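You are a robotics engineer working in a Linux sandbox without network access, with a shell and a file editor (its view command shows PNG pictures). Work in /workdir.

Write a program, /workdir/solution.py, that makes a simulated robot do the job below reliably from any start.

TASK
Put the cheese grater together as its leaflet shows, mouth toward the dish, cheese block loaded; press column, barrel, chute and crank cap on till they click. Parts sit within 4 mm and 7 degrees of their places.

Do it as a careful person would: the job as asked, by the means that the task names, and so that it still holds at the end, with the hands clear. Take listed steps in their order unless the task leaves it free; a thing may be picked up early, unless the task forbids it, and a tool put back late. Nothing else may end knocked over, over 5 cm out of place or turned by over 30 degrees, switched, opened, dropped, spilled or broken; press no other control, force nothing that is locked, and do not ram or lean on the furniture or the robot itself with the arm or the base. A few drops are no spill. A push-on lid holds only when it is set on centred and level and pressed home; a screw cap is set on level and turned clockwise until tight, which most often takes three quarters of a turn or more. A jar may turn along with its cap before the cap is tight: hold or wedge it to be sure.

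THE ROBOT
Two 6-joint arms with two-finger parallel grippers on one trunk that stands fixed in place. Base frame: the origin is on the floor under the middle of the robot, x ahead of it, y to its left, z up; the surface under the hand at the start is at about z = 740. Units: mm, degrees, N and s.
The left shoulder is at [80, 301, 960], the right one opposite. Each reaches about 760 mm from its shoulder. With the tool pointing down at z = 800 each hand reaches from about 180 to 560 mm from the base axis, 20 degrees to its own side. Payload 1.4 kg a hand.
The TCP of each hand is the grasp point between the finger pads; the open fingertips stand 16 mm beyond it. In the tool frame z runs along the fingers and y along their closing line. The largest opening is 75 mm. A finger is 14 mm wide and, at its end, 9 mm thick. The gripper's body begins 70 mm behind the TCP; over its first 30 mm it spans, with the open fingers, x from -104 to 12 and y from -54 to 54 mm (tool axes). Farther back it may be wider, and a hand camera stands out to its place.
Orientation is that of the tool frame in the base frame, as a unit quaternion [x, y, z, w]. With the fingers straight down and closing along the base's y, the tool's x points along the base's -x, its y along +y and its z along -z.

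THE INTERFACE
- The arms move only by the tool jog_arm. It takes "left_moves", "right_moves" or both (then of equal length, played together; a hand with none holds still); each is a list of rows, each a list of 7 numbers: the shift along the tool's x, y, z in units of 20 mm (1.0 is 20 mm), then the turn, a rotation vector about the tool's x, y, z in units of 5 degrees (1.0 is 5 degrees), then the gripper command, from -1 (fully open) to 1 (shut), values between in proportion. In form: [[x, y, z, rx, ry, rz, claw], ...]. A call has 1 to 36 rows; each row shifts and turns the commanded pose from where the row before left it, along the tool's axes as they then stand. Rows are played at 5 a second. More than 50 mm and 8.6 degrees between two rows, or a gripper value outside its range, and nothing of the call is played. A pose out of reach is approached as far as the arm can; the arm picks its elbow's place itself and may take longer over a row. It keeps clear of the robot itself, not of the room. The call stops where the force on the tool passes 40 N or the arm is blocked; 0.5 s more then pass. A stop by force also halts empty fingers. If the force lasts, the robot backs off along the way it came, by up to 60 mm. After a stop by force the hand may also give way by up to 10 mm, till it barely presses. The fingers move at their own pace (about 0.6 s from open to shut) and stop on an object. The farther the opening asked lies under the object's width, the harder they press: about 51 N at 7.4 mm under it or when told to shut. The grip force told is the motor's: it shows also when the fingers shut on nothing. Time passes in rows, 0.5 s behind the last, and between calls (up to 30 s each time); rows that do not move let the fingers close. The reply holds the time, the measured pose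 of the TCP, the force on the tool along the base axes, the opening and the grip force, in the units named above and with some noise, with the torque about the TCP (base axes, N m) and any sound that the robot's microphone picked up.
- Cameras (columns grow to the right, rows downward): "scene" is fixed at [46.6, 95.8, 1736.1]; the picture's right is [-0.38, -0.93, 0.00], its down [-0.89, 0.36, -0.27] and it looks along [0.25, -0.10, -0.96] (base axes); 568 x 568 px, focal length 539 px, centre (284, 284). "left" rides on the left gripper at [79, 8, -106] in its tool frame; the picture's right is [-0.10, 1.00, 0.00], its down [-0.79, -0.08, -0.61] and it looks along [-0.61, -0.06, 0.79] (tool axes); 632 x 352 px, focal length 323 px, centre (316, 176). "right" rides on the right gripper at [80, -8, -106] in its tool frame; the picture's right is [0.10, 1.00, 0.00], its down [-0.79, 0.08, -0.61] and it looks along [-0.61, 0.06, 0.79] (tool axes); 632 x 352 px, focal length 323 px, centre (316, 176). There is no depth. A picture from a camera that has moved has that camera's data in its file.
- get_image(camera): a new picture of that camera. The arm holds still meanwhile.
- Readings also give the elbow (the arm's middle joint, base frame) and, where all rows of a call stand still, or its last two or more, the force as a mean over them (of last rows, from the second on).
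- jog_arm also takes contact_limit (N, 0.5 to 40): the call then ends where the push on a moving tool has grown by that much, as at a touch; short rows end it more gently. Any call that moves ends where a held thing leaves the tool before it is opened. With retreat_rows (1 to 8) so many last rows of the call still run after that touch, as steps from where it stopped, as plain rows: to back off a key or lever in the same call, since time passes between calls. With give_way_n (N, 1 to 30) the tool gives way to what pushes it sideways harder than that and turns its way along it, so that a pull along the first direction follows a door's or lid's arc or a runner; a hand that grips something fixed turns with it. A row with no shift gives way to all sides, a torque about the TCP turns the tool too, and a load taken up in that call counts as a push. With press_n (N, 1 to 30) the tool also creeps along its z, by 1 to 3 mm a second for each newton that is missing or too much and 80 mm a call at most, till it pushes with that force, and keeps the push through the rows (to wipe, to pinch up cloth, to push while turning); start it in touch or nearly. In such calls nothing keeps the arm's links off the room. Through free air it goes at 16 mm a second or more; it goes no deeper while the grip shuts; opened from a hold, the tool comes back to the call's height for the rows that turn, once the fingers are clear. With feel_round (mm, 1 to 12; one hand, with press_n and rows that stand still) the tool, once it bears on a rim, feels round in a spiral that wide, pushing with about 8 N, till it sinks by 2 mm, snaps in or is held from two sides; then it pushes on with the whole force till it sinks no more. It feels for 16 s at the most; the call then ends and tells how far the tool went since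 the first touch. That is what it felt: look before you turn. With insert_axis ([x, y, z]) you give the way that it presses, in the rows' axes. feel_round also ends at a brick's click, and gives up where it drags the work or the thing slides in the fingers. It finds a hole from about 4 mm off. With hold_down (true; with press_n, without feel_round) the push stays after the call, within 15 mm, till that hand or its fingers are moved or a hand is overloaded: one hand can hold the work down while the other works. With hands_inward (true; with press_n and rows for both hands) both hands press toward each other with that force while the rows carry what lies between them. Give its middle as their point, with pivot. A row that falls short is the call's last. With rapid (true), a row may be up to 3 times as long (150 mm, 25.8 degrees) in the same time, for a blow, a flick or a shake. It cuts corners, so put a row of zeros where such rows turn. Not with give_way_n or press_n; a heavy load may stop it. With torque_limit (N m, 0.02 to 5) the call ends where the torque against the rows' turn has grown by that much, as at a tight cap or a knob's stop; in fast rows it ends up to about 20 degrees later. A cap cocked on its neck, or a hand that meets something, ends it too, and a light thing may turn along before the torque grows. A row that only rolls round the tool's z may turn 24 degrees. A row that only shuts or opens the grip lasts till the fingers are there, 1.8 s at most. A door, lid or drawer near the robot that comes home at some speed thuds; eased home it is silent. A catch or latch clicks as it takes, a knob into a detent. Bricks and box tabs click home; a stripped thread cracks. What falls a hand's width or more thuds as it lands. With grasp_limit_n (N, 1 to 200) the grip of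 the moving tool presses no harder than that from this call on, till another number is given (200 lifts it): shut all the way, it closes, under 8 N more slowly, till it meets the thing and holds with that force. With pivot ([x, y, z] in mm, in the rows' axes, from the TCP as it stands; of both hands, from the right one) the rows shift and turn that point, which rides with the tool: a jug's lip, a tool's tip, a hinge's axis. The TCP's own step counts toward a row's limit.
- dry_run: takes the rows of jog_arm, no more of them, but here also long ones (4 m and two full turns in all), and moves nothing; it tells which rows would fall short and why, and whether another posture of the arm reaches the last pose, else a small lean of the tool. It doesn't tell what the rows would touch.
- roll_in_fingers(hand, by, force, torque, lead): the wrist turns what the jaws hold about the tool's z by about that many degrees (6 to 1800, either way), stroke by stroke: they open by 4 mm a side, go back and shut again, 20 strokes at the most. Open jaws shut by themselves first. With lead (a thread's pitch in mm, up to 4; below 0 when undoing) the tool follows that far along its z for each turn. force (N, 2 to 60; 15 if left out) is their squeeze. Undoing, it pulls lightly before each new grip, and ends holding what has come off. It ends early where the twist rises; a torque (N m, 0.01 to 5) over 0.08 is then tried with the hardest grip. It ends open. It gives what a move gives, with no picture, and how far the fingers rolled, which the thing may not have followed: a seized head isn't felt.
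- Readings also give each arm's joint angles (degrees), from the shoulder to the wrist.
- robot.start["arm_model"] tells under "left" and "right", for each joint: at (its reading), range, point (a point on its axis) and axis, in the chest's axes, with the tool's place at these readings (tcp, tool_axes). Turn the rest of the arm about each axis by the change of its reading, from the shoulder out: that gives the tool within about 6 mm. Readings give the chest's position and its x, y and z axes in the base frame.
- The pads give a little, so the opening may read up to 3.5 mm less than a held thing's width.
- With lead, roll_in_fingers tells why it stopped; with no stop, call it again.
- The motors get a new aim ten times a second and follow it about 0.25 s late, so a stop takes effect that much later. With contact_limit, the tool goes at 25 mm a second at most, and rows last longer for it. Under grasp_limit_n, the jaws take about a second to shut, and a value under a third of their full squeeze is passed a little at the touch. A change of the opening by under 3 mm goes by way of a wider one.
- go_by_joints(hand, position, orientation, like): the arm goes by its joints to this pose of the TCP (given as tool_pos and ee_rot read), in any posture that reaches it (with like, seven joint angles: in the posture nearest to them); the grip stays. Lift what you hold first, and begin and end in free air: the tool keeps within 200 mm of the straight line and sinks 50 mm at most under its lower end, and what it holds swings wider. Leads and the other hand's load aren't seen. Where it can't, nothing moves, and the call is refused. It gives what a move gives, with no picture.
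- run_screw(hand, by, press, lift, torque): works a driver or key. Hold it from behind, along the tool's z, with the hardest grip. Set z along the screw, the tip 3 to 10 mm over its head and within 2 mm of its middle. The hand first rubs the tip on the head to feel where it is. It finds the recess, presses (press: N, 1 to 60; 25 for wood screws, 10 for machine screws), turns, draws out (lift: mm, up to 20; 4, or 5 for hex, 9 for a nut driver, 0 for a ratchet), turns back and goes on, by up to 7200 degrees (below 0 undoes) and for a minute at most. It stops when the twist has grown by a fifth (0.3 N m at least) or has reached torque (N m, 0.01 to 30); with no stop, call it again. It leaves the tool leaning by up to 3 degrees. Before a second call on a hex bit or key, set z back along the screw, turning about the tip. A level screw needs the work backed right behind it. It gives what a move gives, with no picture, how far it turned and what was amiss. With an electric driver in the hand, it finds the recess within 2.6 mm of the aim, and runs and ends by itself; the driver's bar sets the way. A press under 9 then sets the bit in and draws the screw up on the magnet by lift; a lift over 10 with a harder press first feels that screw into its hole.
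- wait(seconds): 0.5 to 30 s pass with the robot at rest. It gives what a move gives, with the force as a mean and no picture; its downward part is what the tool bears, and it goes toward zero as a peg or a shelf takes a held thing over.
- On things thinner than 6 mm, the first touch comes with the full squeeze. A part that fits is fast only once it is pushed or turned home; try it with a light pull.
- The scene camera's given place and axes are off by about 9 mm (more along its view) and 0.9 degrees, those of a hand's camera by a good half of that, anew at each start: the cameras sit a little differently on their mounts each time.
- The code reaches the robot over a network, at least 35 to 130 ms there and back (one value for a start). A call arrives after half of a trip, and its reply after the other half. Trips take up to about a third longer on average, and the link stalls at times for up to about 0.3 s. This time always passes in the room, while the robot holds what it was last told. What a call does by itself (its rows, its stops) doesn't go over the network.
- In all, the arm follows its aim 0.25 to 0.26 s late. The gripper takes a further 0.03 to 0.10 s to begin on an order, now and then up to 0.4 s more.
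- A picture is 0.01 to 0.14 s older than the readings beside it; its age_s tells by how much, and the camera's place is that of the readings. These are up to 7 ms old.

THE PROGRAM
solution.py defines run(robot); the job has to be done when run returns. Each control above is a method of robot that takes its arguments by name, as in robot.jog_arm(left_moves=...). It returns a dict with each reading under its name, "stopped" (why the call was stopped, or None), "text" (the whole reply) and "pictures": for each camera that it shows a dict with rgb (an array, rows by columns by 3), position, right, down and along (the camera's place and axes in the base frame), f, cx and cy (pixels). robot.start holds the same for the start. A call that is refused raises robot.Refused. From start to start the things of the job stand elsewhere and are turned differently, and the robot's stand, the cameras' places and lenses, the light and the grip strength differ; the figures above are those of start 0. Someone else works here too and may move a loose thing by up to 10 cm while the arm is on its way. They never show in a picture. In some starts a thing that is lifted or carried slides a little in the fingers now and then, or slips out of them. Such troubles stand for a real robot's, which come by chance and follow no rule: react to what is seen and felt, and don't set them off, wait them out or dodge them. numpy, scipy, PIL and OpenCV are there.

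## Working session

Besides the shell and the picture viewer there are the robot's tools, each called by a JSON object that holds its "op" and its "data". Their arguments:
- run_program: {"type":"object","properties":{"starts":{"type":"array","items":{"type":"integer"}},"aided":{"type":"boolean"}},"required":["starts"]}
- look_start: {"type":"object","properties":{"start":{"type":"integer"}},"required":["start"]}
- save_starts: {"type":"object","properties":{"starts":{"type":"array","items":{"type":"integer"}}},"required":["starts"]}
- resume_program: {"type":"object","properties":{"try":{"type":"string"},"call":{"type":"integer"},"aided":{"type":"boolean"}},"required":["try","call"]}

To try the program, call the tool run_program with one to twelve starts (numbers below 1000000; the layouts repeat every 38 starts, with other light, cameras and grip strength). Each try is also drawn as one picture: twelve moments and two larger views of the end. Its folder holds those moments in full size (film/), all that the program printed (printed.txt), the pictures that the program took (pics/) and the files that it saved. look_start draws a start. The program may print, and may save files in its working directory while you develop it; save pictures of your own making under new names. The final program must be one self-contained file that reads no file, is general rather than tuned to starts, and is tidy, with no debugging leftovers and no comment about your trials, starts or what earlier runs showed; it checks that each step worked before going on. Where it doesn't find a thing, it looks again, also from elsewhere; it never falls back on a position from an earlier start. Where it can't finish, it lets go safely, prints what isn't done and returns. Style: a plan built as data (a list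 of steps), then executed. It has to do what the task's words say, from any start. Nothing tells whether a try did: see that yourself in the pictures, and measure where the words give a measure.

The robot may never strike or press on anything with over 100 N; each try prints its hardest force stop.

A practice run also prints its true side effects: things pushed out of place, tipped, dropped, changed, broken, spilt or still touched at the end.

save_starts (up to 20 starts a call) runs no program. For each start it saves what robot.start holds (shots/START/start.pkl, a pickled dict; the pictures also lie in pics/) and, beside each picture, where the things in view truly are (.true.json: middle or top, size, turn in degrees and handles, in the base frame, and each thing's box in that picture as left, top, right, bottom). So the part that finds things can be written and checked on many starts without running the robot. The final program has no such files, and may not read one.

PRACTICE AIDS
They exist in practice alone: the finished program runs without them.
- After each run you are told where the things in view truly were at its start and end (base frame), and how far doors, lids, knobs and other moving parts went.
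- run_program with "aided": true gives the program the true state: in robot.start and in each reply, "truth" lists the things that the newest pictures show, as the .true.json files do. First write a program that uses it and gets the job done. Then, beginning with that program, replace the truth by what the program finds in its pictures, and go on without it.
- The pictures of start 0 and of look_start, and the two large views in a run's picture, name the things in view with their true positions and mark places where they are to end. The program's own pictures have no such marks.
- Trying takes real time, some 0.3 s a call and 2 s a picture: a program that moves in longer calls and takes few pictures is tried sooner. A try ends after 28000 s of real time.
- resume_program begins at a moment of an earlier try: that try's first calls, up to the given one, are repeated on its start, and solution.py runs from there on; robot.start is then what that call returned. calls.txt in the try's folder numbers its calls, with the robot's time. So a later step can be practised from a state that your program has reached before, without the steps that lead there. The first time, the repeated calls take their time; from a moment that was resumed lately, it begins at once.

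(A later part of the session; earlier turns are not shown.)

View /workdir/view/a.png

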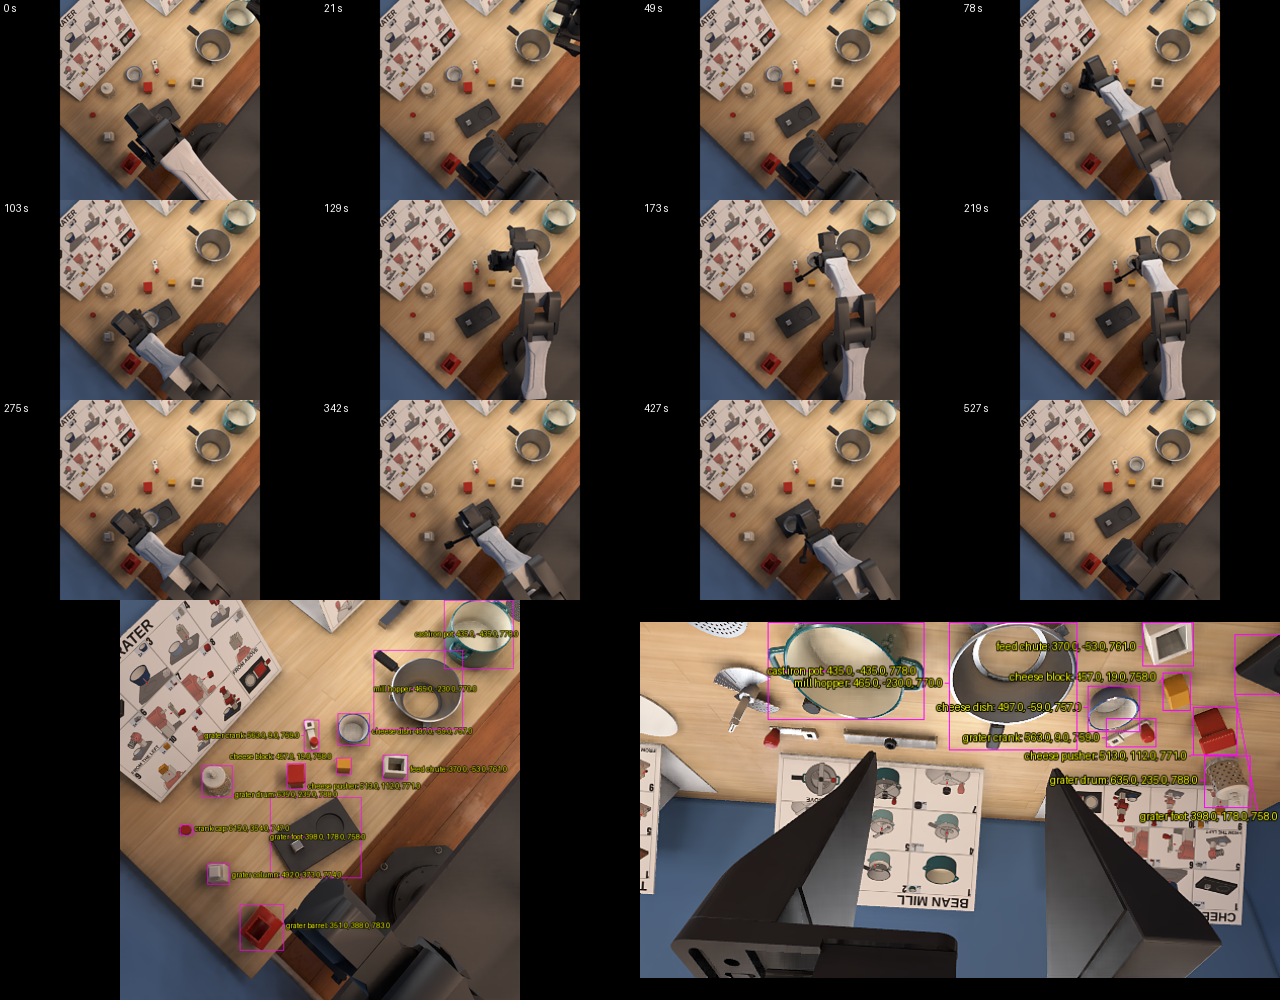

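```bash
cd /workdir; grep "LOOK" runs/036_start299/log.txt | grep foot | cut -c1-200 | head -14; grep -n "FOUND\|BELIEF\|foot" runs/036_start299/log.txt | grep -v LOOK | head -5 | cut -c1-250; cat dev/devlog.py | head -120
```

```text
[22 22s] LOOK r foot:0.63/225/17 hopper:0.77/348/2 | miss [] lost ['barrel', 'drum', 'dish', 'pusher', 'chute', 'column', 'cheese', 'crank', 'cap']
[25 28s] LOOK r foot:0.64/321/2 hopper:0.83/252/5 pusher:0.79/171/2 chute:0.91/191/0 cheese:0.84/117/0 cap:0.83/92/0 | miss [] lost ['barrel', 'drum', 'dish', 'column', 'crank']
[28 37s] LOOK r foot:0.69/245/6 pusher:0.73/159/1 cheese:0.83/117/1 drum:0.55/354/2 dish:0.77/307/1 column:0.68/233/5 crank:0.77/211/0 | miss [] lost ['barrel']
[31 44s] LOOK r foot:0.67/297/1 chute:0.75/237/1 drum:0.42/158/0 crank:0.77/146/1 column:0.64/156/1 pusher:0.74/117/1 cheese:0.87/20/1 | miss [] lost ['barrel', 'cap'] cap(s0.28 n93 u3 c1.00 v1.00)
[35 53s] LOOK l drum:0.55/361/2 foot:0.70/352/10 column:0.63/220/12 pusher:0.79/166/3 dish:0.73/157/4 barrel:0.77/212/1 | miss [] lost ['cap']
[38 58s] LOOK l dish:0.81/307/1 column:0.74/261/1 foot:0.74/209/5 crank:0.74/187/0 drum:0.61/187/1 pusher:0.82/139/2 cheese:0.81/41/1 cap:0.92/93/0 | miss [] lost []
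[44 66s] LOOK l dish:0.75/295/2 hopper:0.72/286/1 column:0.73/261/5 foot:0.68/246/3 chute:0.90/237/9 pusher:0.78/186/0 crank:0.79/173/1 cap:0.91/93/0 | miss [] lost []
[47 71s] LOOK l barrel:0.77/343/3 column:0.73/243/0 dish:0.62/184/1 foot:0.69/221/2 pusher:0.81/194/3 crank:0.68/184/2 cheese:0.84/117/1 cap:0.91/93/0 | miss [] lost []
[72 104s] LOOK l foot:0.54/298/5 dish:0.70/204/2 drum:0.69/128/3 cheese:0.87/109/3 column:0.73/109/1 cap:0.88/93/0 hopper:0.85/29/0 | miss [] lost [] crank(s0.52 n70 u2 c0.94 v0.42)
[75 110s] LOOK r drum:0.58/287/0 dish:0.71/212/14 pusher:0.66/202/3 barrel:0.78/193/1 cap:0.81/81/0 | miss ['foot'] lost [] foot(s0.49 n209 u2 c0.99 v0.73)
[83 122s] LOOK l foot:0.53/302/8 dish:0.73/199/2 drum:0.68/128/0 cheese:0.86/110/5 column:0.71/111/1 cap:0.89/93/0 hopper:0.82/37/0 | miss [] lost [] crank(s0.51 n71 u1 c0.95 v0.43)
[86 130s] LOOK l column:0.73/232/2 dish:0.73/199/0 pusher:0.80/193/1 crank:0.73/77/0 cheese:0.82/117/1 drum:0.70/69/1 cap:0.79/56/0 | miss [] lost [] foot(s0.52 n287 u4 c1.00 v0.51)
[102 147s] LOOK l foot:0.52/334/5 dish:0.76/295/2 column:0.74/233/1 crank:0.68/106/1 cheese:0.85/117/1 chute:0.80/88/2 pusher:0.84/67/0 barrel:0.74/30/2 | miss [] lost []
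[125 179s] LOOK l foot:0.73/251/2 dish:0.72/237/3 pusher:0.72/129/5 crank:0.60/96/2 | miss [] lost []
# dev-only logging
import pickle, time, io, base64, traceback, zlib, re
np.set_printoptions(precision=1, suppress=True, linewidth=250)
_NAMES={'grater foot':'foot','cheese dish':'dish','grater column':'column','grater barrel':'barrel','grater drum':'drum','grater crank':'crank','crank cap':'cap','feed chute':'chute','cheese block':'cheese','cheese pusher':'pusher'}
_S=dict(calls=0,truth={},f=None,t=0,n=0)
def P(*a):
    if _S['f'] is None: _S['f']=open('log.txt','w')
    print(f"[{_S['calls']} {_S['t']:.0f}s]",*a,file=_S['f'],flush=True)
def DEBUG(*a): pass
def DOUBT(p,m,own):
    if not (m.support>p.support+(-0.1 if own>.6 else .15) and m.surprise<30) and (m.sighting.share>.4): _S.setdefault('doubt',[]).append(f'{p.name}(s{m.support:.2f} n{m.count} u{m.surprise:.0f} c{own:.2f} v{m.sighting.share:.2f})')
class Counting:
    def __init__(s,r): s.r=r; s.start=r.start; s.Refused=r.Refused
    def __getattr__(s,n):
        def f(**k):
            _S['calls']+=1
            out=getattr(s.r,n)(**k); _S['t']=out.get('time_s',_S['t'])
            tr=out.get('truth')
            if tr and n=='get_image':
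                for t in (tr['things'] if isinstance(tr,dict) else tr):
                    if t['name'] in _NAMES: _S['truth'][_NAMES[t['name']]]=(_S['calls'],t)
            return out
        return f
def _fmt(T): return f"{T[:3,3]} yaw {yaw_of(T):.0f} tilt {np.degrees(np.arccos(np.clip(T[2,2],-1,1))):.0f}"
def _tr(n):
    if n not in _S['truth']: return ''
    c,t=_S['truth'][n]; return f"truth@{c} {t['centre']} yaw {t['yaw']} tilt {t['tilt']} z {t['foot_top_z']}"
def LOG(kind,c,*a):
    if kind=='jog':
        rows,opt,r=a
        for h in c.hands:
            if h.held: _S.setdefault('was',{}).pop(h.held.name,None)
        for k,v in rows.items():
            h=c.hands[k.startswith('right')]; v=np.array(v); W=h.world()
            P(' jog',h.name[0],len(v),'sum',(v[:,:6].sum(0)*c.ROW),'at',W[:3,3],'F',h.force,'gap',h.gap,opt or '',r['stopped'] or '')
        t=[l for l in r['text'].splitlines() if l and not re.match(r'(left|right|time|chest|truth)',l)]
        if t: P('   text:',' | '.join(t)[:400])
    elif kind=='look':
        h,view,m=a; seen=inv(h.camera.world())
        P('LOOK',h.name[0],' '.join(f'{n}:{x.support:.2f}/{x.count}/{x.surprise:.0f}' for n,x in m.items()),'| miss',[p.name for p in c.parts.values() if p.misses and p.known()],'lost',[p.name for p in c.parts.values() if not p.known()],*_S.pop('doubt',[]))
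        for n,(k,t) in _S['truth'].items():
            p=c.parts[n]; was=_S.setdefault('was',{}).get(n)
            if p.bearer is not None and not (was and was[2] is p.bearer): _S['was'].pop(n,None); was=None
            if p.bearer in c.hands: continue
            if was and (norm(np.subtract(was[1],t['centre']))>6 or n=='foot' and abs(was[3]-t['yaw'])>3): P('MOVED',n,was[0],was[1],was[3],'->',k,t['centre'],t['yaw'],'tilt',t['tilt'])
            if k==_S['calls'] or was: _S['was'][n]=(k,t['centre'],p.bearer,t['yaw'])
        if h.held: P('   held',to_step(h.held.local))
        im=cv2.resize(view.rgb[:,:,::-1],None,fx=2,fy=2,interpolation=cv2.INTER_CUBIC); kn=c.scene.known()
        for p in kn:
            at=seen@p.world(); s=Sighting(view,p.shape,at,[(o.shape,seen@o.world()) for o in kn if o is not p],reach=3)
            if not len(s.points): continue
            for q,w in zip(view.project(apply(at,s.points))*2+.5,s.equations(at,1.0)[2]):
                cv2.circle(im,(int(q[0]*16),int(q[1]*16)),14,((0,255,0) if p.name in m else (0,255,255)) if w>.3 else (255,0,255),-1,cv2.LINE_AA,4)
        cv2.imwrite(f"look_{_S['calls']:04d}.jpg",im,[cv2.IMWRITE_JPEG_QUALITY,85])
    elif kind=='fingers':
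        h,m=a; P('fingers',h.name,m and round(m.support,2),h.camera.local[:3,3])
    elif kind=='choose':
        p,taking,ending,stops,scores=a
        P('CHOOSE',p.name,_fmt(p.world()),_tr(p.name),f'take {taking.max():.0f} end {ending.max():.0f} direct {np.minimum(taking,ending.max(0)).max():.0f} stops {len(stops)} score {scores.max():.0f}')
    elif kind=='press':
        j,n=a; P('PRESS',n,j.part.name,f'left {j.track().left():.1f}',to_step(inv(j.base.world()@j.at)@j.part.world()),'F',j.hand.force,'clicks',c.clicks,c.pops)
    elif kind=='slide':
        t,=a; P('  slide',t.hand.name[0],f'short {t.short():.1f} left {t.left():.1f} push {t.push:.1f} res {-t.hand.force@t.way:.1f} side',t.miss()-t.way*t.short(),'F',t.hand.force,'lag',t.hand.lag)
    elif kind=='feel':
        t,w,d=a; P('  feel',f'short {t.short():.1f} left {t.left():.1f} res {-t.hand.force@t.way:.1f} drag {d:.1f} want',w,'at',w-t.aside(),'F',t.hand.force,f'{apart(t.end,t.hand.world())[1]:.1f}')
    elif kind=='step':
        h,t,p=a; P('  step',h.name[0],'miss',apply(t,p)-apply(h.world(),p),f'{apart(t,h.world())[1]:.1f}','lag',h.lag)
    elif kind=='seated':
        p,at=a; P('SEATED',p.name,p in c.seated,p in c.snapped,to_step(inv(at)@p.local) if p.bearer else 'OFF',_tr(p.name),'|',_tr(p.bearer.name) if p.bearer else '')
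    elif kind=='stand': P('STAND',_fmt(a[0]),'->',_fmt(a[1]),[p.name for p in a[2]],_tr('foot'))
    elif kind=='SETBACK': P('SETBACK',' < '.join(re.findall(r', in (\w+)',a[0])[::-1]),'::',a[0].strip().splitlines()[-1][-150:])
    elif kind=='rolled': P('ROLLED',_fmt(a[0].world()),'x',a[0].world()[:3,0]*57.3,_tr('drum'))
    else: P(kind,*a)
class _Pk(pickle.Pickler):
    def persistent_id(s,o):
        if isinstance(o,type) and globals().get(o.__name__) is o and o.__module__==Shape.__module__: return ('class',o.__name__)
        if isinstance(o,(Counting,View,Grasps,Move)): return ('none',)
        if isinstance(o,Shape): return ('none',)
    def reducer_override(s,o):
        if type(o).__module__==Shape.__module__ and not isinstance(o,type): return (object.__new__,(type(o),),o.__dict__)
        return NotImplemented
class _Un(pickle.Unpickler):
    def persistent_load(s,i): return globals()[i[1]] if i[0]=='class' else None
def CHECKPOINT(c,tag):
    b=io.BytesIO(); _Pk(b).dump((c,_S['calls'])); open(f"ck_{_S['calls']:04d}.bin",'wb').write(zlib.compress(b.getvalue())); P('STEP',tag,*(['ROOM',round(c.room.wall),round(c.room.leaflet),round(c.room.mill),[len(b) for b in c.room.borders.values()]] if 'dish' in tag or 'end'==tag else []),f'clicks {c.clicks}-{c.pops}/{len(c.snapped)}')
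def RESTORE(robot,blob):
    c,_S['calls']=_Un(io.BytesIO(zlib.decompress(base64.b64decode(blob)))).load(); c.robot=robot; sh=catalogue()
    for n,p in c.parts.items(): p.shape=sh[n]; p.rests[0]=HERE; p.over=shift(z=2*p.shape.middle[2])@spin(X,180); p.colours,p.shades,p.mark,p.period,p.support=LOOKS[n]; p.lay_at=getattr(p,"lay_at",HERE)
    PATCH(c,robot); c.scene.square=sh['square']; c.grasps={n:Grasps(n,c.parts.get(n,c.parts["drum"]).shape) for n in GRIPS}
    return c
def PATCH(c,robot): c.waiting=[]; c.pops_before=getattr(c,"pops_before",None) or {p:0 for p in c.parts.values()}
```

```bash
cd /workdir; rm -f view/a.png; python dev/mont.py runs/036_start299 22 25 28 35 44 125; cat src/e_belief.py src/f_scene.py
```

```text
# ---------------------------------------------------------------- what the robot believes

class Setback(Exception):
    """Something did not go as planned; the step may be tried again."""


def spread(*deviations):
    return np.diag(np.square(deviations, dtype=float))


class Belief:
    """A Kalman filter over the errors of the arms, the cameras' mounts and the poses of the things."""

    def __init__(self):
        self.members, self.cov = [], np.zeros((0, 0))

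    def enrol(self, member, spreads):
        self.members.append(member)
        self.cov = block_diag(self.cov, spread(*spreads))
        return slice(len(self.cov) - len(spreads), len(self.cov))

    def dismiss(self, member):
        """Takes out the member that was enrolled last."""
        self.members.remove(member)
        self.cov = self.cov[:member.slot.start, :member.slot.start]

    def forget(self, slot, doubt, kept=0.0):
        """Keeps only a share of what is known of these entries, and adds doubt."""
        self.cov[slot] *= kept
        self.cov[:, slot] *= kept
        self.cov[slot, slot] += doubt

    def relation(self, viewer, body):
        """The pose of a body in the viewer's frame, and its rates by the entries of the filter."""
        seen_at = inv(viewer.world()) @ body.world()
        return seen_at, body.rates() - adjoint(inv(seen_at)) @ viewer.rates()

    def doubt(self, viewer, body):
        seen_at, rates = self.relation(viewer, body)
        return seen_at, rates @ self.cov @ rates.T

    def learn(self, viewer, body, seen_at, information, pull=np.zeros(6)):
        change = np.zeros(len(self.cov))
        for _ in range(3):
            expected, rates = self.relation(viewer, body)
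            link = self.cov @ rates.T
            gain = link @ inv(np.eye(6) + information @ rates @ link)
            step = gain @ (pull + information @ (to_step(inv(expected) @ seen_at) + rates @ change)) - change
            for member in self.members:
                member.nudge(step[member.slot])
            change += step
        self.cov -= gain @ information @ link.T
        self.cov = (self.cov + self.cov.T) / 2


class Body:
    """A thing with an uncertain pose: on the table, or borne by a hand or by another thing."""

    def __init__(self, belief):
        self.belief, self.bearer, self.local = belief, None, None
        self.slot = belief.enrol(self, np.ones(6))

    def put(self, bearer, local, doubt):
        self.bearer, self.local = bearer, local
        self.belief.forget(self.slot, doubt)

    def world(self):
        return self.bearer.world() @ self.local if self.bearer else self.local

    def rates(self):
        rates = adjoint(inv(self.local)) @ self.bearer.rates() if self.bearer else np.zeros((6, len(self.belief.cov)))
        rates[:, self.slot] += np.eye(6)
        return rates

    def nudge(self, step):
        if self.local is not None:
            self.local = self.local @ from_step(step)


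class Part(Body):
    def __init__(self, belief, name, shape):
        super().__init__(belief)
        self.name, self.shape = name, shape
        self.colours, self.shades, self.mark, self.period, self.support = LOOKS[name]
        self.over = shift(z=2 * shape.middle[2]) @ spin(X, 180)
        self.sightings = self.misses = 0
        self.rests, self.lay_at, self.last_place = [HERE], HERE, None

    def world(self):
        if self.local is None:
            raise Setback(f"the {self.name} is not where it was")
        return super().world()

    def lose(self, toppled=False):
        """Gives up its pose; from now on it may be found lying, if it has toppled."""
        if self.known():
            self.last_place = self.world()[:2, 3]
        self.bearer = self.local = None
        if toppled:
            self.rests = [HERE] + [self.shape.resting(pose(rotation=turning(turn))) for turn in TOPPLES.get(self.name, [])]

    def reframe(self, change):
        """Gives it another frame, in which it looks much the same."""
        self.local, into = self.local @ change, adjoint(inv(change))
        self.belief.cov[self.slot] = into @ self.belief.cov[self.slot]
        self.belief.cov[:, self.slot] = self.belief.cov[:, self.slot] @ into.T

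    def roll(self, degrees):
        self.reframe(spin(Z, degrees))

    def may_be_over(self):
        return self.name in SOCKETS and self.bearer is None and len(self.rests) > 1

    def turn_over(self):
        self.reframe(self.over)
        self.lay_at = self.lay_at @ self.over

    def known(self):
        return self.local is not None and (not isinstance(self.bearer, Part) or self.bearer.known())

    def on(self, base):
        """Its pose on a part that bears it, or on itself; None if that one does not."""
        if self is base:
            return HERE
        below = self.bearer.on(base) if isinstance(self.bearer, Part) else None
        return None if below is None else below @ self.local

    def lay(self, there, distance, angle):
        """Puts it on the table, with doubt about its place and its turn."""
        into = adjoint(pose(rotation=there[:3, :3].T))
        tilt, self.lay_at = 0.1 if abs(there[2, 2]) > 0.99 else 2.0, there
        self.put(None, there, into @ spread(distance, distance, 0.5 * tilt + 0.05, tilt, tilt, angle) @ into.T)


class Linkage:
    """Where a TCP truly is: the joints' readings, with the arm's stand, zeros, sag and play put right."""

    STAND, ZEROS, SAG, PLAY = (slice(k, k + 6) for k in (0, 6, 12, 18))
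    USUAL = np.r_[0, 0, -1, 0, -0.65, 0, np.zeros(6), 0, 0.045, 0.03, 0.37, 0.22, 0, np.zeros(6)]
    SPREADS = np.array([[10, 5, 3, 0.4, 0.6, 0.3], [0.6, 0.7, 0.7, 2.5, 2, 2.2],
                        [0.01, 0.05, 0.05, 0.22, 0.22, 0.01], [0.1, 0.1, 0.1, 0.2, 0.2, 0.2]]).ravel()
    LINK_WEIGHTS = ((1, (0, 0, 132), 14.4), (2, (-30, 0, 122), 9.6), (3, (0, 0, 37), 4.6), (5, (0, 0, 56), 9.8))

    def __init__(self, belief, side):
        self.belief, self.side = belief, side
        self.errors, self.q, self.load = self.USUAL.copy(), np.zeros(6), np.zeros(6)
        self.slot = belief.enrol(self, self.SPREADS)
        self.nudge(0)

    def nudge(self, step):
        self.errors += step
        self.stand = pose(shoulder(self.side)) @ from_step(self.errors[self.STAND]) @ pose(-shoulder(self.side))
        self.frames = self.frames_at(self.q)

    def moved_to(self, q):
        kept = np.exp(-np.abs(q - self.q).max() / 8)
        self.errors[self.PLAY] *= kept
        doubt = spread(*self.SPREADS[self.PLAY]) * (1 - kept ** 2)
        self.belief.forget(slice(self.slot.stop - 6, self.slot.stop), doubt, kept)
        self.q, self.load = q, self.load_at(q)
        self.nudge(0)

    def load_at(self, q):
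        """The torque of the arm's own weight about each joint, N m."""
        frames = np.array(linkage(self.side, q))
        axes = np.einsum("kij,kj->ki", frames[:6, :3, :3], joint_axes(self.side))
        torques = np.zeros(6)
        for link, middle, weight in self.LINK_WEIGHTS:
            levers = apply(frames[link], middle) - frames[:link + 1, :3, 3]
            torques[:link + 1] += np.sum(np.cross(Z, levers) * axes[:link + 1], 1) * weight / 1000
        return torques

    def bend(self, load):
        return self.errors[self.ZEROS] + self.errors[self.SAG] * load + self.errors[self.PLAY]

    def frames_at(self, q):
        return [self.stand @ frame for frame in linkage(self.side, q + self.bend(self.load))]

    def joints_at(self, T):
        """About what the joints read when the TCP truly is at T."""
        return joints_for(self.side, inv(self.stand) @ T) - self.bend(self.load)

    def reading_at(self, T):
        """What the TCP reads when it truly is at T."""
        q = self.joints_at(T)
        return linkage(self.side, q + self.bend(self.load) - self.bend(self.load_at(q)))[-1]

    def world(self):
        return self.frames[-1]

    def rates(self):
        into = inv(self.world())
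        joints = np.array([adjoint(into @ frame)[:, 3:] @ axis for frame, axis in zip(self.frames, joint_axes(self.side))]).T
        rates = np.zeros((6, len(self.belief.cov)))
        rates[:, self.slot] = np.c_[adjoint(into @ pose(shoulder(self.side))), joints, joints * self.load, joints]
        return rates
# ---------------------------------------------------------------- the scene

ROLLS = np.arange(-45, 45, 2.0)


class Scene:
    """Keeps track of the parts in the pictures of the hands' cameras."""

    def __init__(self):
        self.belief = Belief()
        shapes = catalogue()
        self.parts = {name: Part(self.belief, name, shapes[name]) for name in LOOKS}
        self.square = shapes["square"]

    def known(self):
        return [part for part in self.parts.values() if part.known()]

    def study(self, view, camera, seek=()):
        """Brings the belief up to date with one picture; gives the matches of the parts that it shows."""
        def others(part, riders=()):
            seen = inv(camera.world())
            return [(other.shape, seen @ other.world()) for other in self.known() if other not in (part, *riders)] + view.screens

        def extent(part):
            return len(Sighting(view, part.shape, inv(camera.world()) @ part.world(), reach=0).points)

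        matches = {}
        for part in filter(Part.known, sorted(filter(extent, self.known()), key=extent, reverse=True)):
            match = best_match(view, part.shape, *self.belief.doubt(camera, part), others(part))
            if match is None or match.count < (12 if part.bearer else 20):
                continue
            coloured = colours_fit(view, part, match.seen_at, others(part), (DARK,))[0] > 0.6
            DOUBT(part, match, colours_fit(view, part, match.seen_at, others(part), (DARK,))[0])  # dev
            bare_hub = part.name == "cap" and isinstance(part.bearer, Part) and view.share(RED, part.shape, match.seen_at) < 0.25
            if match.support > part.support + (-0.1 if coloured else 0.15) and match.surprise < 30 and not bare_hub:
                self.belief.learn(camera, part, match.seen_at, *match.evidence())
                part.sightings, part.misses, matches[part.name] = part.sightings + 1, 0, match
            elif match.sighting.share > 0.6 or part.bearer and match.count > 100 and match.support < 0.42:
                part.misses += 1
                gone = part.name != "hopper" and (part.misses > 1 or match.support < 0.3)
                if part.bearer is None and (gone or part.sightings < 2):
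                    part.lose()
                elif isinstance(part.bearer, Part) and part.misses < 5:
                    self.belief.forget(part.slot, spread(1, 1, 1, 1.5, 1.5, 1), 1.0)
        for part in self.parts.values():
            if part.local is None or part.name in seek:
                to_beat = matches[part.name].support + 0.04 if part.name in matches else 0
                riders = [other for other in self.parts.values() if other is not part and other.on(part) is not None]
                match = self.find(view, camera, part, riders, others(part, riders), to_beat)
                if match:
                    matches[part.name] = match
            if part.name in matches and part.may_be_over():
                self.check_end(view, part, inv(camera.world()) @ part.world(), others(part))
        return matches

    @staticmethod
    def check_end(view, part, seen_at, others):
        """Turns a part over in the belief if the end that the camera sees has a socket and should not, or the other way."""
        under = seen_at[:3, 2] @ seen_at[:3, 3] > 0
        end_at = seen_at if under else seen_at @ part.over
        pixels = view.project(apply(end_at, SOCKETS[part.name]))
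        shown = (view.free(pixels) & (view.at(view.silhouette(others), pixels) == 0)).all(0)
        if shown.mean() > 0.7 and end_at[:3, 2] @ end_at[:3, 3] > 0.0025 * np.sum(end_at[:3, 3] ** 2):
            contrast = np.percentile(np.abs(np.subtract(*view.at(view.logs[..., 0], pixels[:, shown]))), 85)
            LOG("end", None, part.name, round(float(contrast), 2), bool(under))  # dev
            if contrast < 0.1 if under else contrast > 0.2:
                part.turn_over()

    def square_scores(self, view, camera):
        """How well a picture bears out the edges of the drum's square, at each of ROLLS."""
        seen = inv(camera.world())
        others = [(part.shape, seen @ part.world()) for part in self.known()]
        nudges = np.c_[grid((-0.4, 0, 0.4), (-0.4, 0, 0.4)), np.zeros(9)]
        scores = np.zeros(len(ROLLS))
        for k, seen_at in enumerate(seen @ self.parts["drum"].world() @ spin(Z, ROLLS)):
            sighting = Sighting(view, self.square, seen_at, others, reach=0)
            if len(sighting.points) < 15:
                return 0 * scores
            strength = view.strength(view.project(apply(seen_at, sighting.points) + nudges[:, None]), sighting.normals)
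            scores[k] = (strength / (strength + 0.04)).mean(1).max()
        return scores - np.median(scores)

    def find(self, view, camera, part, riders, others, to_beat):
        """Searches the whole picture for a part that is on the table, with the parts that it bears."""
        def allowed(spots):
            return np.abs(spots[:, 1] + 228) < 108 if part.name == "hopper" else spots[:, 1] > -300

        trial, best = Part(self.belief, part.name, part.shape), None
        if riders:
            trial.shape = Shape.joined([(each.shape, each.on(part)) for each in (part, *riders)])
            trial.colours, trial.support = (DARK, PALE, BLUE, RED), 0.55
        for there in (there for rest in part.rests for there in candidates(view, camera.world(), trial, rest, others, allowed)):
            trial.lay(there, 5, 6)
            expected, doubt = self.belief.doubt(camera, trial)
            match = Match(view, trial.shape, expected, doubt, expected, others)
            own, alike, wood = colours_fit(view, trial, match.seen_at, others)
            sound = match.sighting.share > 0.65 and match.support > trial.support and own > 0.7 and alike < 0.35 and wood > 0.3
            DEBUG(part.name, there, match, own, alike, wood, sound)  # dev
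            if sound and (best is None or match.support > best[0].support):
                best = match, there
        self.belief.dismiss(trial)
        if best and best[0].support > to_beat:
            match, there = best
            reverse, was = there[:3, 2] @ part.lay_at[:3, 2] < -0.3, part.local
            part.lay(there, 10, 10)
            self.belief.learn(camera, part, match.seen_at, *match.evidence())
            if reverse and part.may_be_over():
                part.turn_over()
            if was is not None:
                part.roll(part.period * np.rint(yaw_of(inv(part.local) @ was) / part.period))
            part.sightings, part.misses = 1, 0
            return match
```

View /workdir/view/a.png

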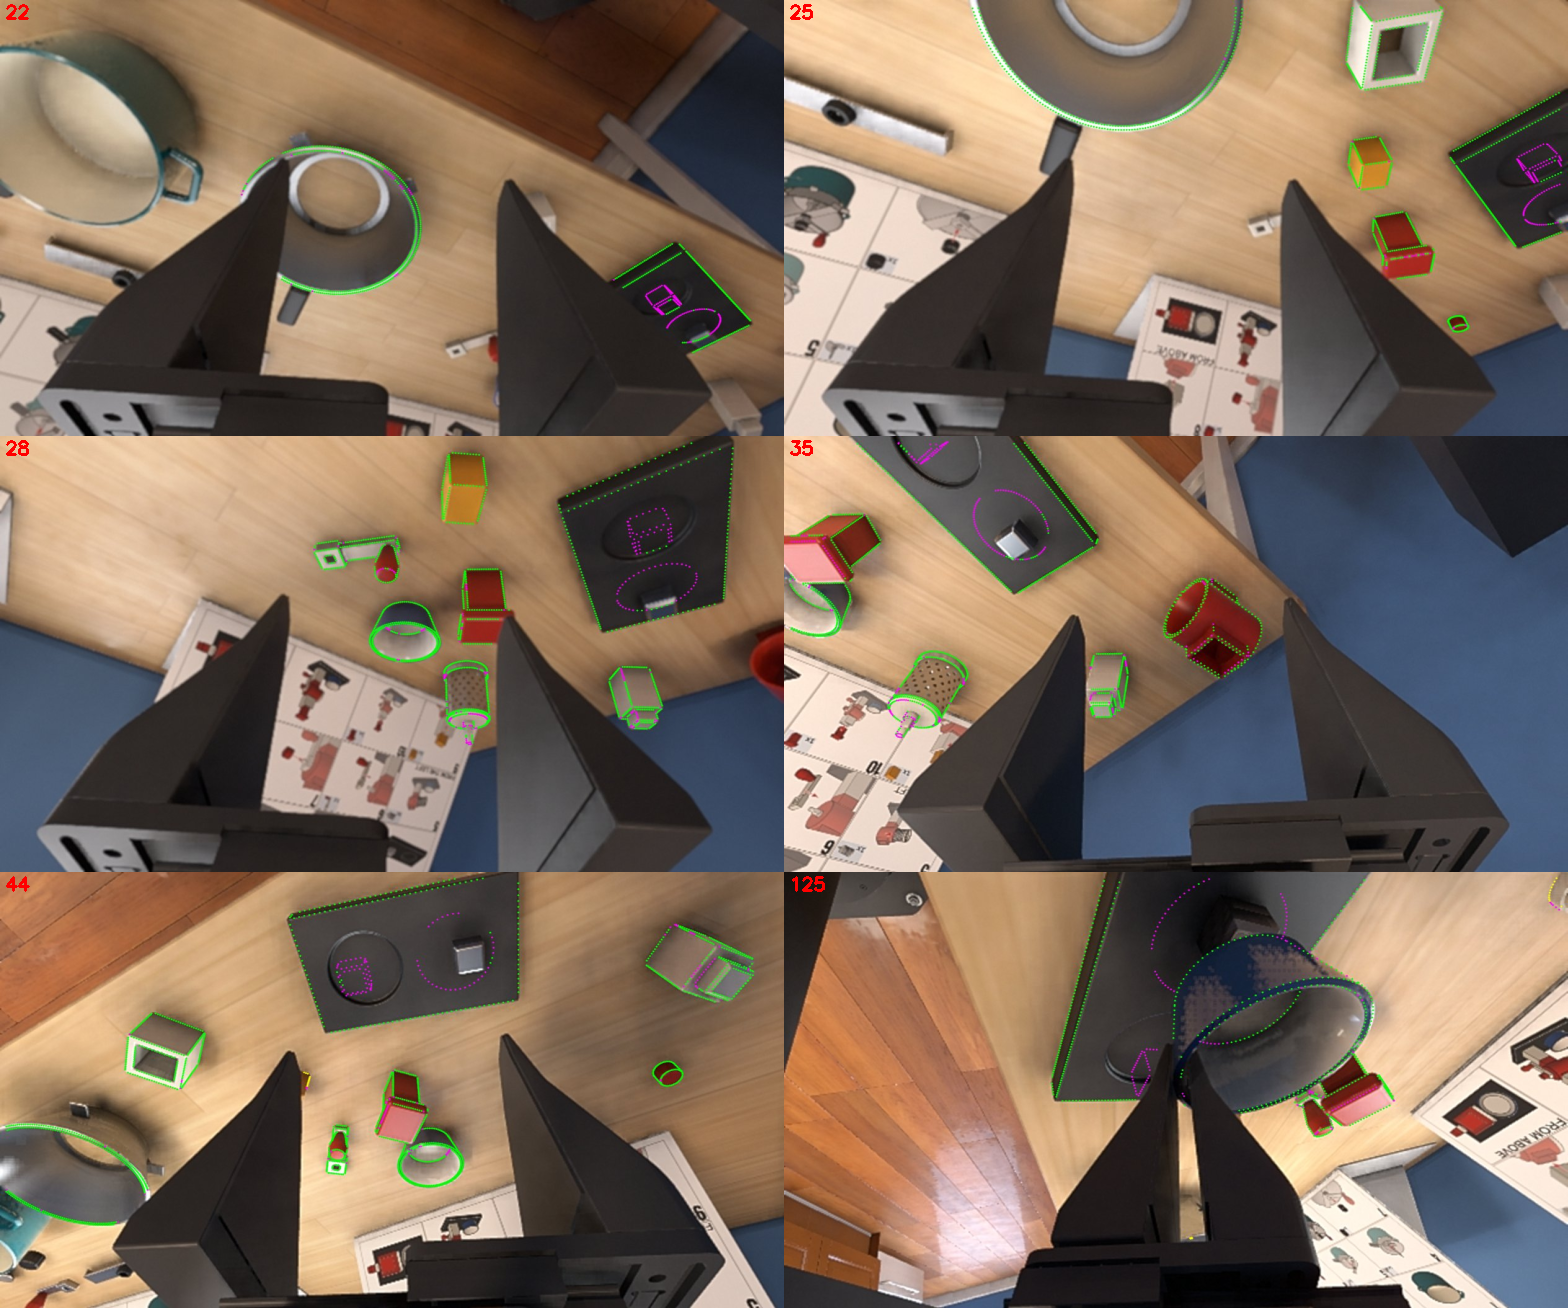

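```bash
cd /workdir; sed -n '/^class Sighting/,/^def colours_fit/p' src/d_view.py; cat src/j_cell.py; cat dev/pic.py
```

```text
class Sighting:
    """The edges of one shape in one picture, each with the picture's edges that lie near it."""

    def __init__(self, view, shape, seen_at, others=(), reach=6, most=400, whole=False):
        self.view = view
        eye = inv(seen_at)[:3, 3]
        points, tangents, outward, facing, outline = shape.edges(eye)
        there = apply(seen_at, points)
        pixels = view.project(there)
        along = view.project(there + tangents @ seen_at[:3, :3].T) - pixels
        index = np.flatnonzero(facing & (there[:, 2] > 20) & (norm(along, axis=1) * there[:, 2] > 0.3 * view.f))
        index = index[~shape.hides(eye, points[index] + outward[index])]
        possible = max(len(index), 1)
        index = index[whole | view.free(pixels[index])]
        for other, other_at in others:
            back = inv(other_at)
            index = index[~other.hides(back[:3, 3], apply(back, there[index] + outward[index] @ seen_at[:3, :3].T))]
        self.share = len(index) / possible
        index = index[::len(index) // most + 1]
        self.points, self.outline = points[index], outline[index]
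        self.origins = pixels[index]
        self.normals = unit(along[index]) @ np.array([[0, 1], [-1, 0]])
        self.offsets = self.peaks = np.zeros((len(index), 1))
        if len(index) and reach:
            self.search(reach)

    def search(self, reach):
        steps = np.arange(-reach - 1, reach + 1.01, 0.75)
        pixels = self.origins[:, None] + steps[:, None] * self.normals[:, None]
        s = self.view.strength(pixels, self.normals[:, None])
        low, mid, high = s[:, :-2], s[:, 1:-1], s[:, 2:]
        peak = (mid > low) & (mid >= high) & self.view.free(pixels[:, 1:-1])
        self.offsets = steps[1:-1] + 0.375 * np.clip((high - low) / np.maximum(2 * mid - low - high, 1e-9), -1, 1)
        self.peaks = peak * mid ** 2 / (mid ** 2 + 0.022 ** 2)

    def misses(self, seen_at):
        there = apply(seen_at, self.points)
        return there, self.offsets - np.sum((self.view.project(there) - self.origins) * self.normals, 1)[:, None]

    def equations(self, seen_at, blur):
        """Per edge point: the rate of its picture place by a step of the shape, its miss, and its weight."""
        there, miss = self.misses(seen_at)
        likely = self.peaks * np.exp(-0.5 * (miss / blur) ** 2)
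        total = likely.sum(1)
        weight = np.where(self.outline, 1.0, 0.6) * total / (total + 0.25)
        flat = there[:, :2] / there[:, 2:]
        push = np.c_[self.normals, -np.sum(self.normals * flat, 1)] * self.view.f / there[:, 2:] @ seen_at[:3, :3]
        return np.c_[push, np.radians(np.cross(self.points, push))], (likely * miss).sum(1) / (total + 1e-9), weight

    def support(self, seen_at):
        """The share of the visible edges that the picture bears out."""
        if not len(self.points):
            return 0.0
        hit = (self.peaks * np.exp(-0.5 * (self.misses(seen_at)[1] / 1.1) ** 2)).max(1)
        return np.average(hit, weights=np.where(self.outline, 1.0, 0.4))


class Match:
    """A shape's pose in a picture, fitted to the edges from a first guess."""

    STAGES = ((6, 2.5), (4, 1.3), (3, 0.8))

    def __init__(self, view, shape, expected, doubt, guess, others):
        self.seen_at, prior = guess, inv(doubt)
        for reach, blur in self.STAGES:
            self.sighting = Sighting(view, shape, self.seen_at, others, reach)
            for _ in range(4):
                rates, miss, weight = self.sighting.equations(self.seen_at, blur)
                weighted = rates.T * weight / (3 * blur ** 2)
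                self.information, self.pull = weighted @ rates, weighted @ miss
                off = to_step(inv(expected) @ self.seen_at)
                step = np.linalg.solve(prior + self.information, self.pull - prior @ off)
                self.seen_at = self.seen_at @ from_step(step)
                self.pull = self.pull - self.information @ step
        self.count = len(self.sighting.points)
        self.support = self.sighting.support(self.seen_at)
        self.surprise = off @ prior @ off
        self.merit = self.count * (self.support - 0.3) - self.surprise

    def evidence(self):
        """Information and pull, less what the shape's own small errors leave open."""
        ray = inv(self.seen_at)[:3, 3]
        errors = block_diag(0.12 ** 2 * np.eye(3) + 0.004 ** 2 * np.outer(ray, ray), 0.15 ** 2 * np.eye(3))
        damping = inv(np.eye(6) + self.information @ errors)
        return damping @ self.information, damping @ self.pull


def guesses(view, shape, expected, doubt, others, count=3):
    """The poses that the edges favour, on a grid along the directions of most doubt, each with its merit."""
    sighting = Sighting(view, shape, expected, others, reach=0, most=90)
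    if len(sighting.points) < 10:
        return []
    root = np.linalg.cholesky(doubt)
    _, spreads, axes = np.linalg.svd(sighting.equations(expected, 1.0)[0] @ root / np.sqrt(len(sighting.points)), False)
    spacing = max(1.5, (np.prod(6 * spreads[:4] + 1) / 6000) ** (1 / 3))
    ranges = [np.arange(-(3 * s // spacing), 3 * s // spacing + 1) * spacing / s for s in spreads[:4] + 1e-9]
    sigmas = grid(*ranges)
    sigmas = sigmas[norm(sigmas, axis=1) < 3.5]
    poses = expected @ from_step(sigmas @ axes[:4] @ root.T)
    merits = view.edginess(apply(poses, sighting.points), sighting) - 0.5 * np.sum(sigmas ** 2, 1)
    found = []
    while len(found) < count and merits.max() > -np.inf:
        best = merits.argmax()
        found.append((merits[best], poses[best]))
        merits[norm((sigmas - sigmas[best]) * spreads[:4], axis=1) < 4] = -np.inf
    return found


def best_match(view, shape, expected, doubt, others):
    found = guesses(view, shape, expected, doubt, others)
    matches = [Match(view, shape, expected, doubt, guess, others) for merit, guess in found if merit >= 0.8 * found[0][0]]
    return max(matches, key=lambda match: match.merit, default=None)


def colours_fit(view, part, seen_at, others, shades=()):
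# ---------------------------------------------------------------- looking and travelling

SURVEY = (("right", 350, -200), ("right", 520, -130), ("right", 560, 50), ("right", 330, 40),
          ("left", 330, 330), ("left", 520, 330), ("left", 600, 200), ("left", 430, 150), ("left", 290, 170))
FRINGE = (("left", 260, 370), ("left", 250, 110), ("right", 250, -30), ("right", 260, -200))
REST = np.array([0.0, -25, 102, 78, 90, 0])


class Cell(Driver):
    """The robot, with what it knows of its surroundings."""

    def __init__(self, robot):
        self.scene, self.room, self.rng = Scene(), Room(), np.random.default_rng(0)
        self.parts, self.belief, self.span = self.scene.parts, self.scene.belief, None
        super().__init__(robot, self.belief)

    def space(self, without=(), hand=None):
        """What is to be kept clear of: the room, the parts that are not in a hand, and the arm beside this one."""
        placed = [(part.shape, part.world()) for part in self.scene.known() if part not in without and part.bearer not in self.hands]
        if self.span is None:
            placed.append((CLUTTER, HERE))
        return Space(self.room, placed, self.other(hand).balls() if hand else None, [part.shape for part in self.loose()])

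    def route(self, hand, goal, margin=18):
        space, extra = self.space(hand=hand), hand.load_balls()
        return find_route(lambda q: space.clearance(arm_balls(hand.frames_at(q), extra)), hand.q, goal, self.rng, margin)

    def travel(self, hand, goal):
        """Goes through free air to these joint angles."""
        if leeway(goal) < -8:
            raise Setback(f"the {hand.name} hand does not reach there")
        for margin in (18, 11, 5):
            if route := self.route(hand, goal, margin):
                return self.follow(hand, route)
        raise Setback(f"no way was found for the {hand.name} arm")

    def go(self, hand, target):
        self.travel(hand, joints_for(hand.side, hand.reading_at(target)))

    def park(self, hand):
        if np.abs(hand.q - REST).max() > 5:
            self.travel(hand, REST)

    def look(self, hand, seek=()):
        view = self.picture(hand)
        view.block_fingers(inv(hand.camera.local), hand.gap)
        view.screens = [(Screen(carried(inv(hand.camera.world()), self.other(hand).balls())), HERE)]
        matches = self.scene.study(view, hand.camera, seek)
        self.room.study(view, hand.camera.world(), [(part.shape, inv(hand.camera.world()) @ part.world()) for part in self.scene.known()])
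        self.view = view
        if "hopper" in matches:
            self.room.mill = self.parts["hopper"].world()[1, 3] - 85
        LOG("look", self, hand, view, matches)  # dev
        return matches

    def find_fingers(self, hand):
        """Finds how the camera sits on the hand."""
        for gap in (0, 30, OPEN):
            self.set_gap(hand, gap)
            match = best_match(self.picture(hand), finger_shape(hand.gap), *self.belief.doubt(hand.camera, hand), [])
            LOG("fingers", self, hand, match)  # dev
            if match and match.support > 0.45:
                self.belief.learn(hand.camera, hand, match.seen_at, *match.evidence())

    def viewpoint(self, hand, point, distance, whim, side):
        """The joint angles from which the camera best sees a point from this side, in the upper half of its picture."""
        heading = np.degrees(np.arctan2(*(point - shoulder(hand.side))[1::-1]))
        yaw, tilt, lean = grid(np.arange(-90, 91, 15), np.arange(-20, 61, 10), (-25, 0, 25)).T
        eye = apply(hand.camera.local, distance * unit((0, -0.22, 1)))
        tools = pose(point) @ spin(Z, heading) @ spin(X, lean) @ spin(Y, -tilt) @ spin(Z, yaw) @ DOWN @ pose(-eye)
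        joints = hand.joints_at(tools)
        space, askew = self.space(hand=hand), np.abs(tilt + 5) + np.abs(lean)
        if side is not None:
            lines = unit((tools @ hand.camera.local)[:, :3, 3] - point)
            sight = np.r_[point, 0] + np.c_[lines, 0 * yaw][:, None] * np.linspace(60, distance, 8)[:, None]
            askew = 0.2 * askew + 90 * norm(lines - unit(side), axis=1) - 3 * np.minimum(space.clearance(sight), 10)
        costs = askew + 0.3 * np.abs(yaw) + whim * self.rng.normal(size=len(yaw))
        usable = np.flatnonzero(leeway(joints) > 6)
        if len(usable):
            balls = arm_balls(hand.frames_at(joints[usable]), hand.load_balls())
            usable = usable[space.clearance(balls) > 15]
        return joints[usable[costs[usable].argmin()]] if len(usable) else None

    def look_at(self, hand, point, distance, whim=0, seek=(), side=None):
        for farther in (0, 40, 80, 140):
            joints = self.viewpoint(hand, np.array(point, float), distance + farther, whim, side)
            if joints is not None and (route := self.route(hand, joints)):
                self.follow(hand, route)
                return self.look(hand, seek)
        return {}

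    def look_across(self, hand, point):
        """Looks at a point near one hand with the other hand's camera, across the first one's line of sight."""
        other = self.other(hand)
        across = unit(np.cross(point - hand.camera.world()[:3, 3], Z))
        across *= np.sign(across @ (shoulder(other.side) - shoulder(hand.side) - 200 * X))
        self.set_gap(other, OPEN)
        return self.look_at(other, point, 220, side=across + 0.5 * Z)

    def sweep(self, done, whim, seek=()):
        """Looks over the table, hand by hand, till `done` says that it is enough."""
        for name, x, y in SURVEY + FRINGE * (whim > 0):
            if done():
                return
            hand = self.hands[name == "right"]
            self.park(self.other(hand))
            self.look_at(hand, np.r_[(x, y) + whim * self.rng.normal(size=2), TABLE], 370 - whim, whim, seek)

    def find_borders(self):
        """Looks again for the mill, the leaflet and the wall, if they have not been seen."""
        borders = ((1, 430, -240, lambda: self.parts["hopper"].sightings > 1), (1, 660, 20, lambda: self.room.seen(PALE)),
                   (0, 660, 180, lambda: self.room.seen(PALE)), (0, 450, 420, lambda: self.room.seen(BLUE)))
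        for index, x, y, seen in borders * 3:
            if not seen():
                self.park(self.hands[1 - index])
                self.look_at(self.hands[index], np.r_[(x, y) + 20 * self.rng.normal(size=2), TABLE], 380, 15)

    def loose(self):
        return [part for part in self.scene.known() if part.bearer is None and part.name not in ("foot", "hopper")]

    def missing(self):
        return [part for part in self.parts.values()
                if part.name != "hopper" and (part.local is None or part.bearer is None and part.sightings < 2)]

    def parts_found(self):
        return self.span is not None and not self.missing()

    def find_parts(self):
        """Looks till every part has been seen twice: first where it last was, then all over the table."""
        if self.span is None:
            for hand in self.hands:
                self.find_fingers(hand)
            self.sweep(lambda: False, 0)
            self.find_borders()
        for whim in (0, 20, 40):
            for part in self.missing() * 3:
                place = part.world()[:2, 3] if part.known() else part.last_place
                if part in self.missing() and place is not None:
                    hand = self.hands[int(place[1] < 60)]
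                    self.park(self.other(hand))
                    self.look_at(hand, np.r_[place, TABLE], 320, 25)
            self.sweep(lambda: not self.missing(), whim + 10)
            for part in self.missing():
                if part.local is None and (whim or part.last_place is not None):
                    part.lose(toppled=True)
        if self.missing():
            raise Setback("not found: " + ", ".join(part.name for part in self.missing()))
        if self.span is None:
            places = [part.world()[:2, 3] for part in self.loose()]
            self.span = np.min(places, 0), np.max(places, 0)


CLUTTER = Shape()
CLUTTER.prism([(300, 500, 0), (300, 500, 105)], standing(500, 0, 0))
CLUTTER.done()
import sys,glob,json,os; sys.path.insert(0,'/workdir')
from solution import *
import solution
def pic(run,call):
    calls=[int(l.split()[0]) for l in open(f'/workdir/runs/{run}/calls.txt') if 'get_image' in l]
    files=sorted([f for f in glob.glob(f'/workdir/runs/{run}/pics/*.png') if not os.path.basename(f).startswith('000')],key=lambda f:int(os.path.basename(f).split('_')[0]))
    f=files[calls.index(call)]; j=json.load(open(f[:-4]+'.json'))
    v=View(cv2.imread(f)[:,:,::-1],j['f'],(j['cx']-.5,j['cy']-.5))
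    return v,pose(j['position'],Rotation.from_matrix(np.c_[j['right'],j['down'],j['along']]).as_matrix()),f
def ck(run,call):
    import base64
    return solution.RESTORE(None,base64.b64encode(open(f'/workdir/runs/{run}/ck_{call:04d}.bin','rb').read()))
```

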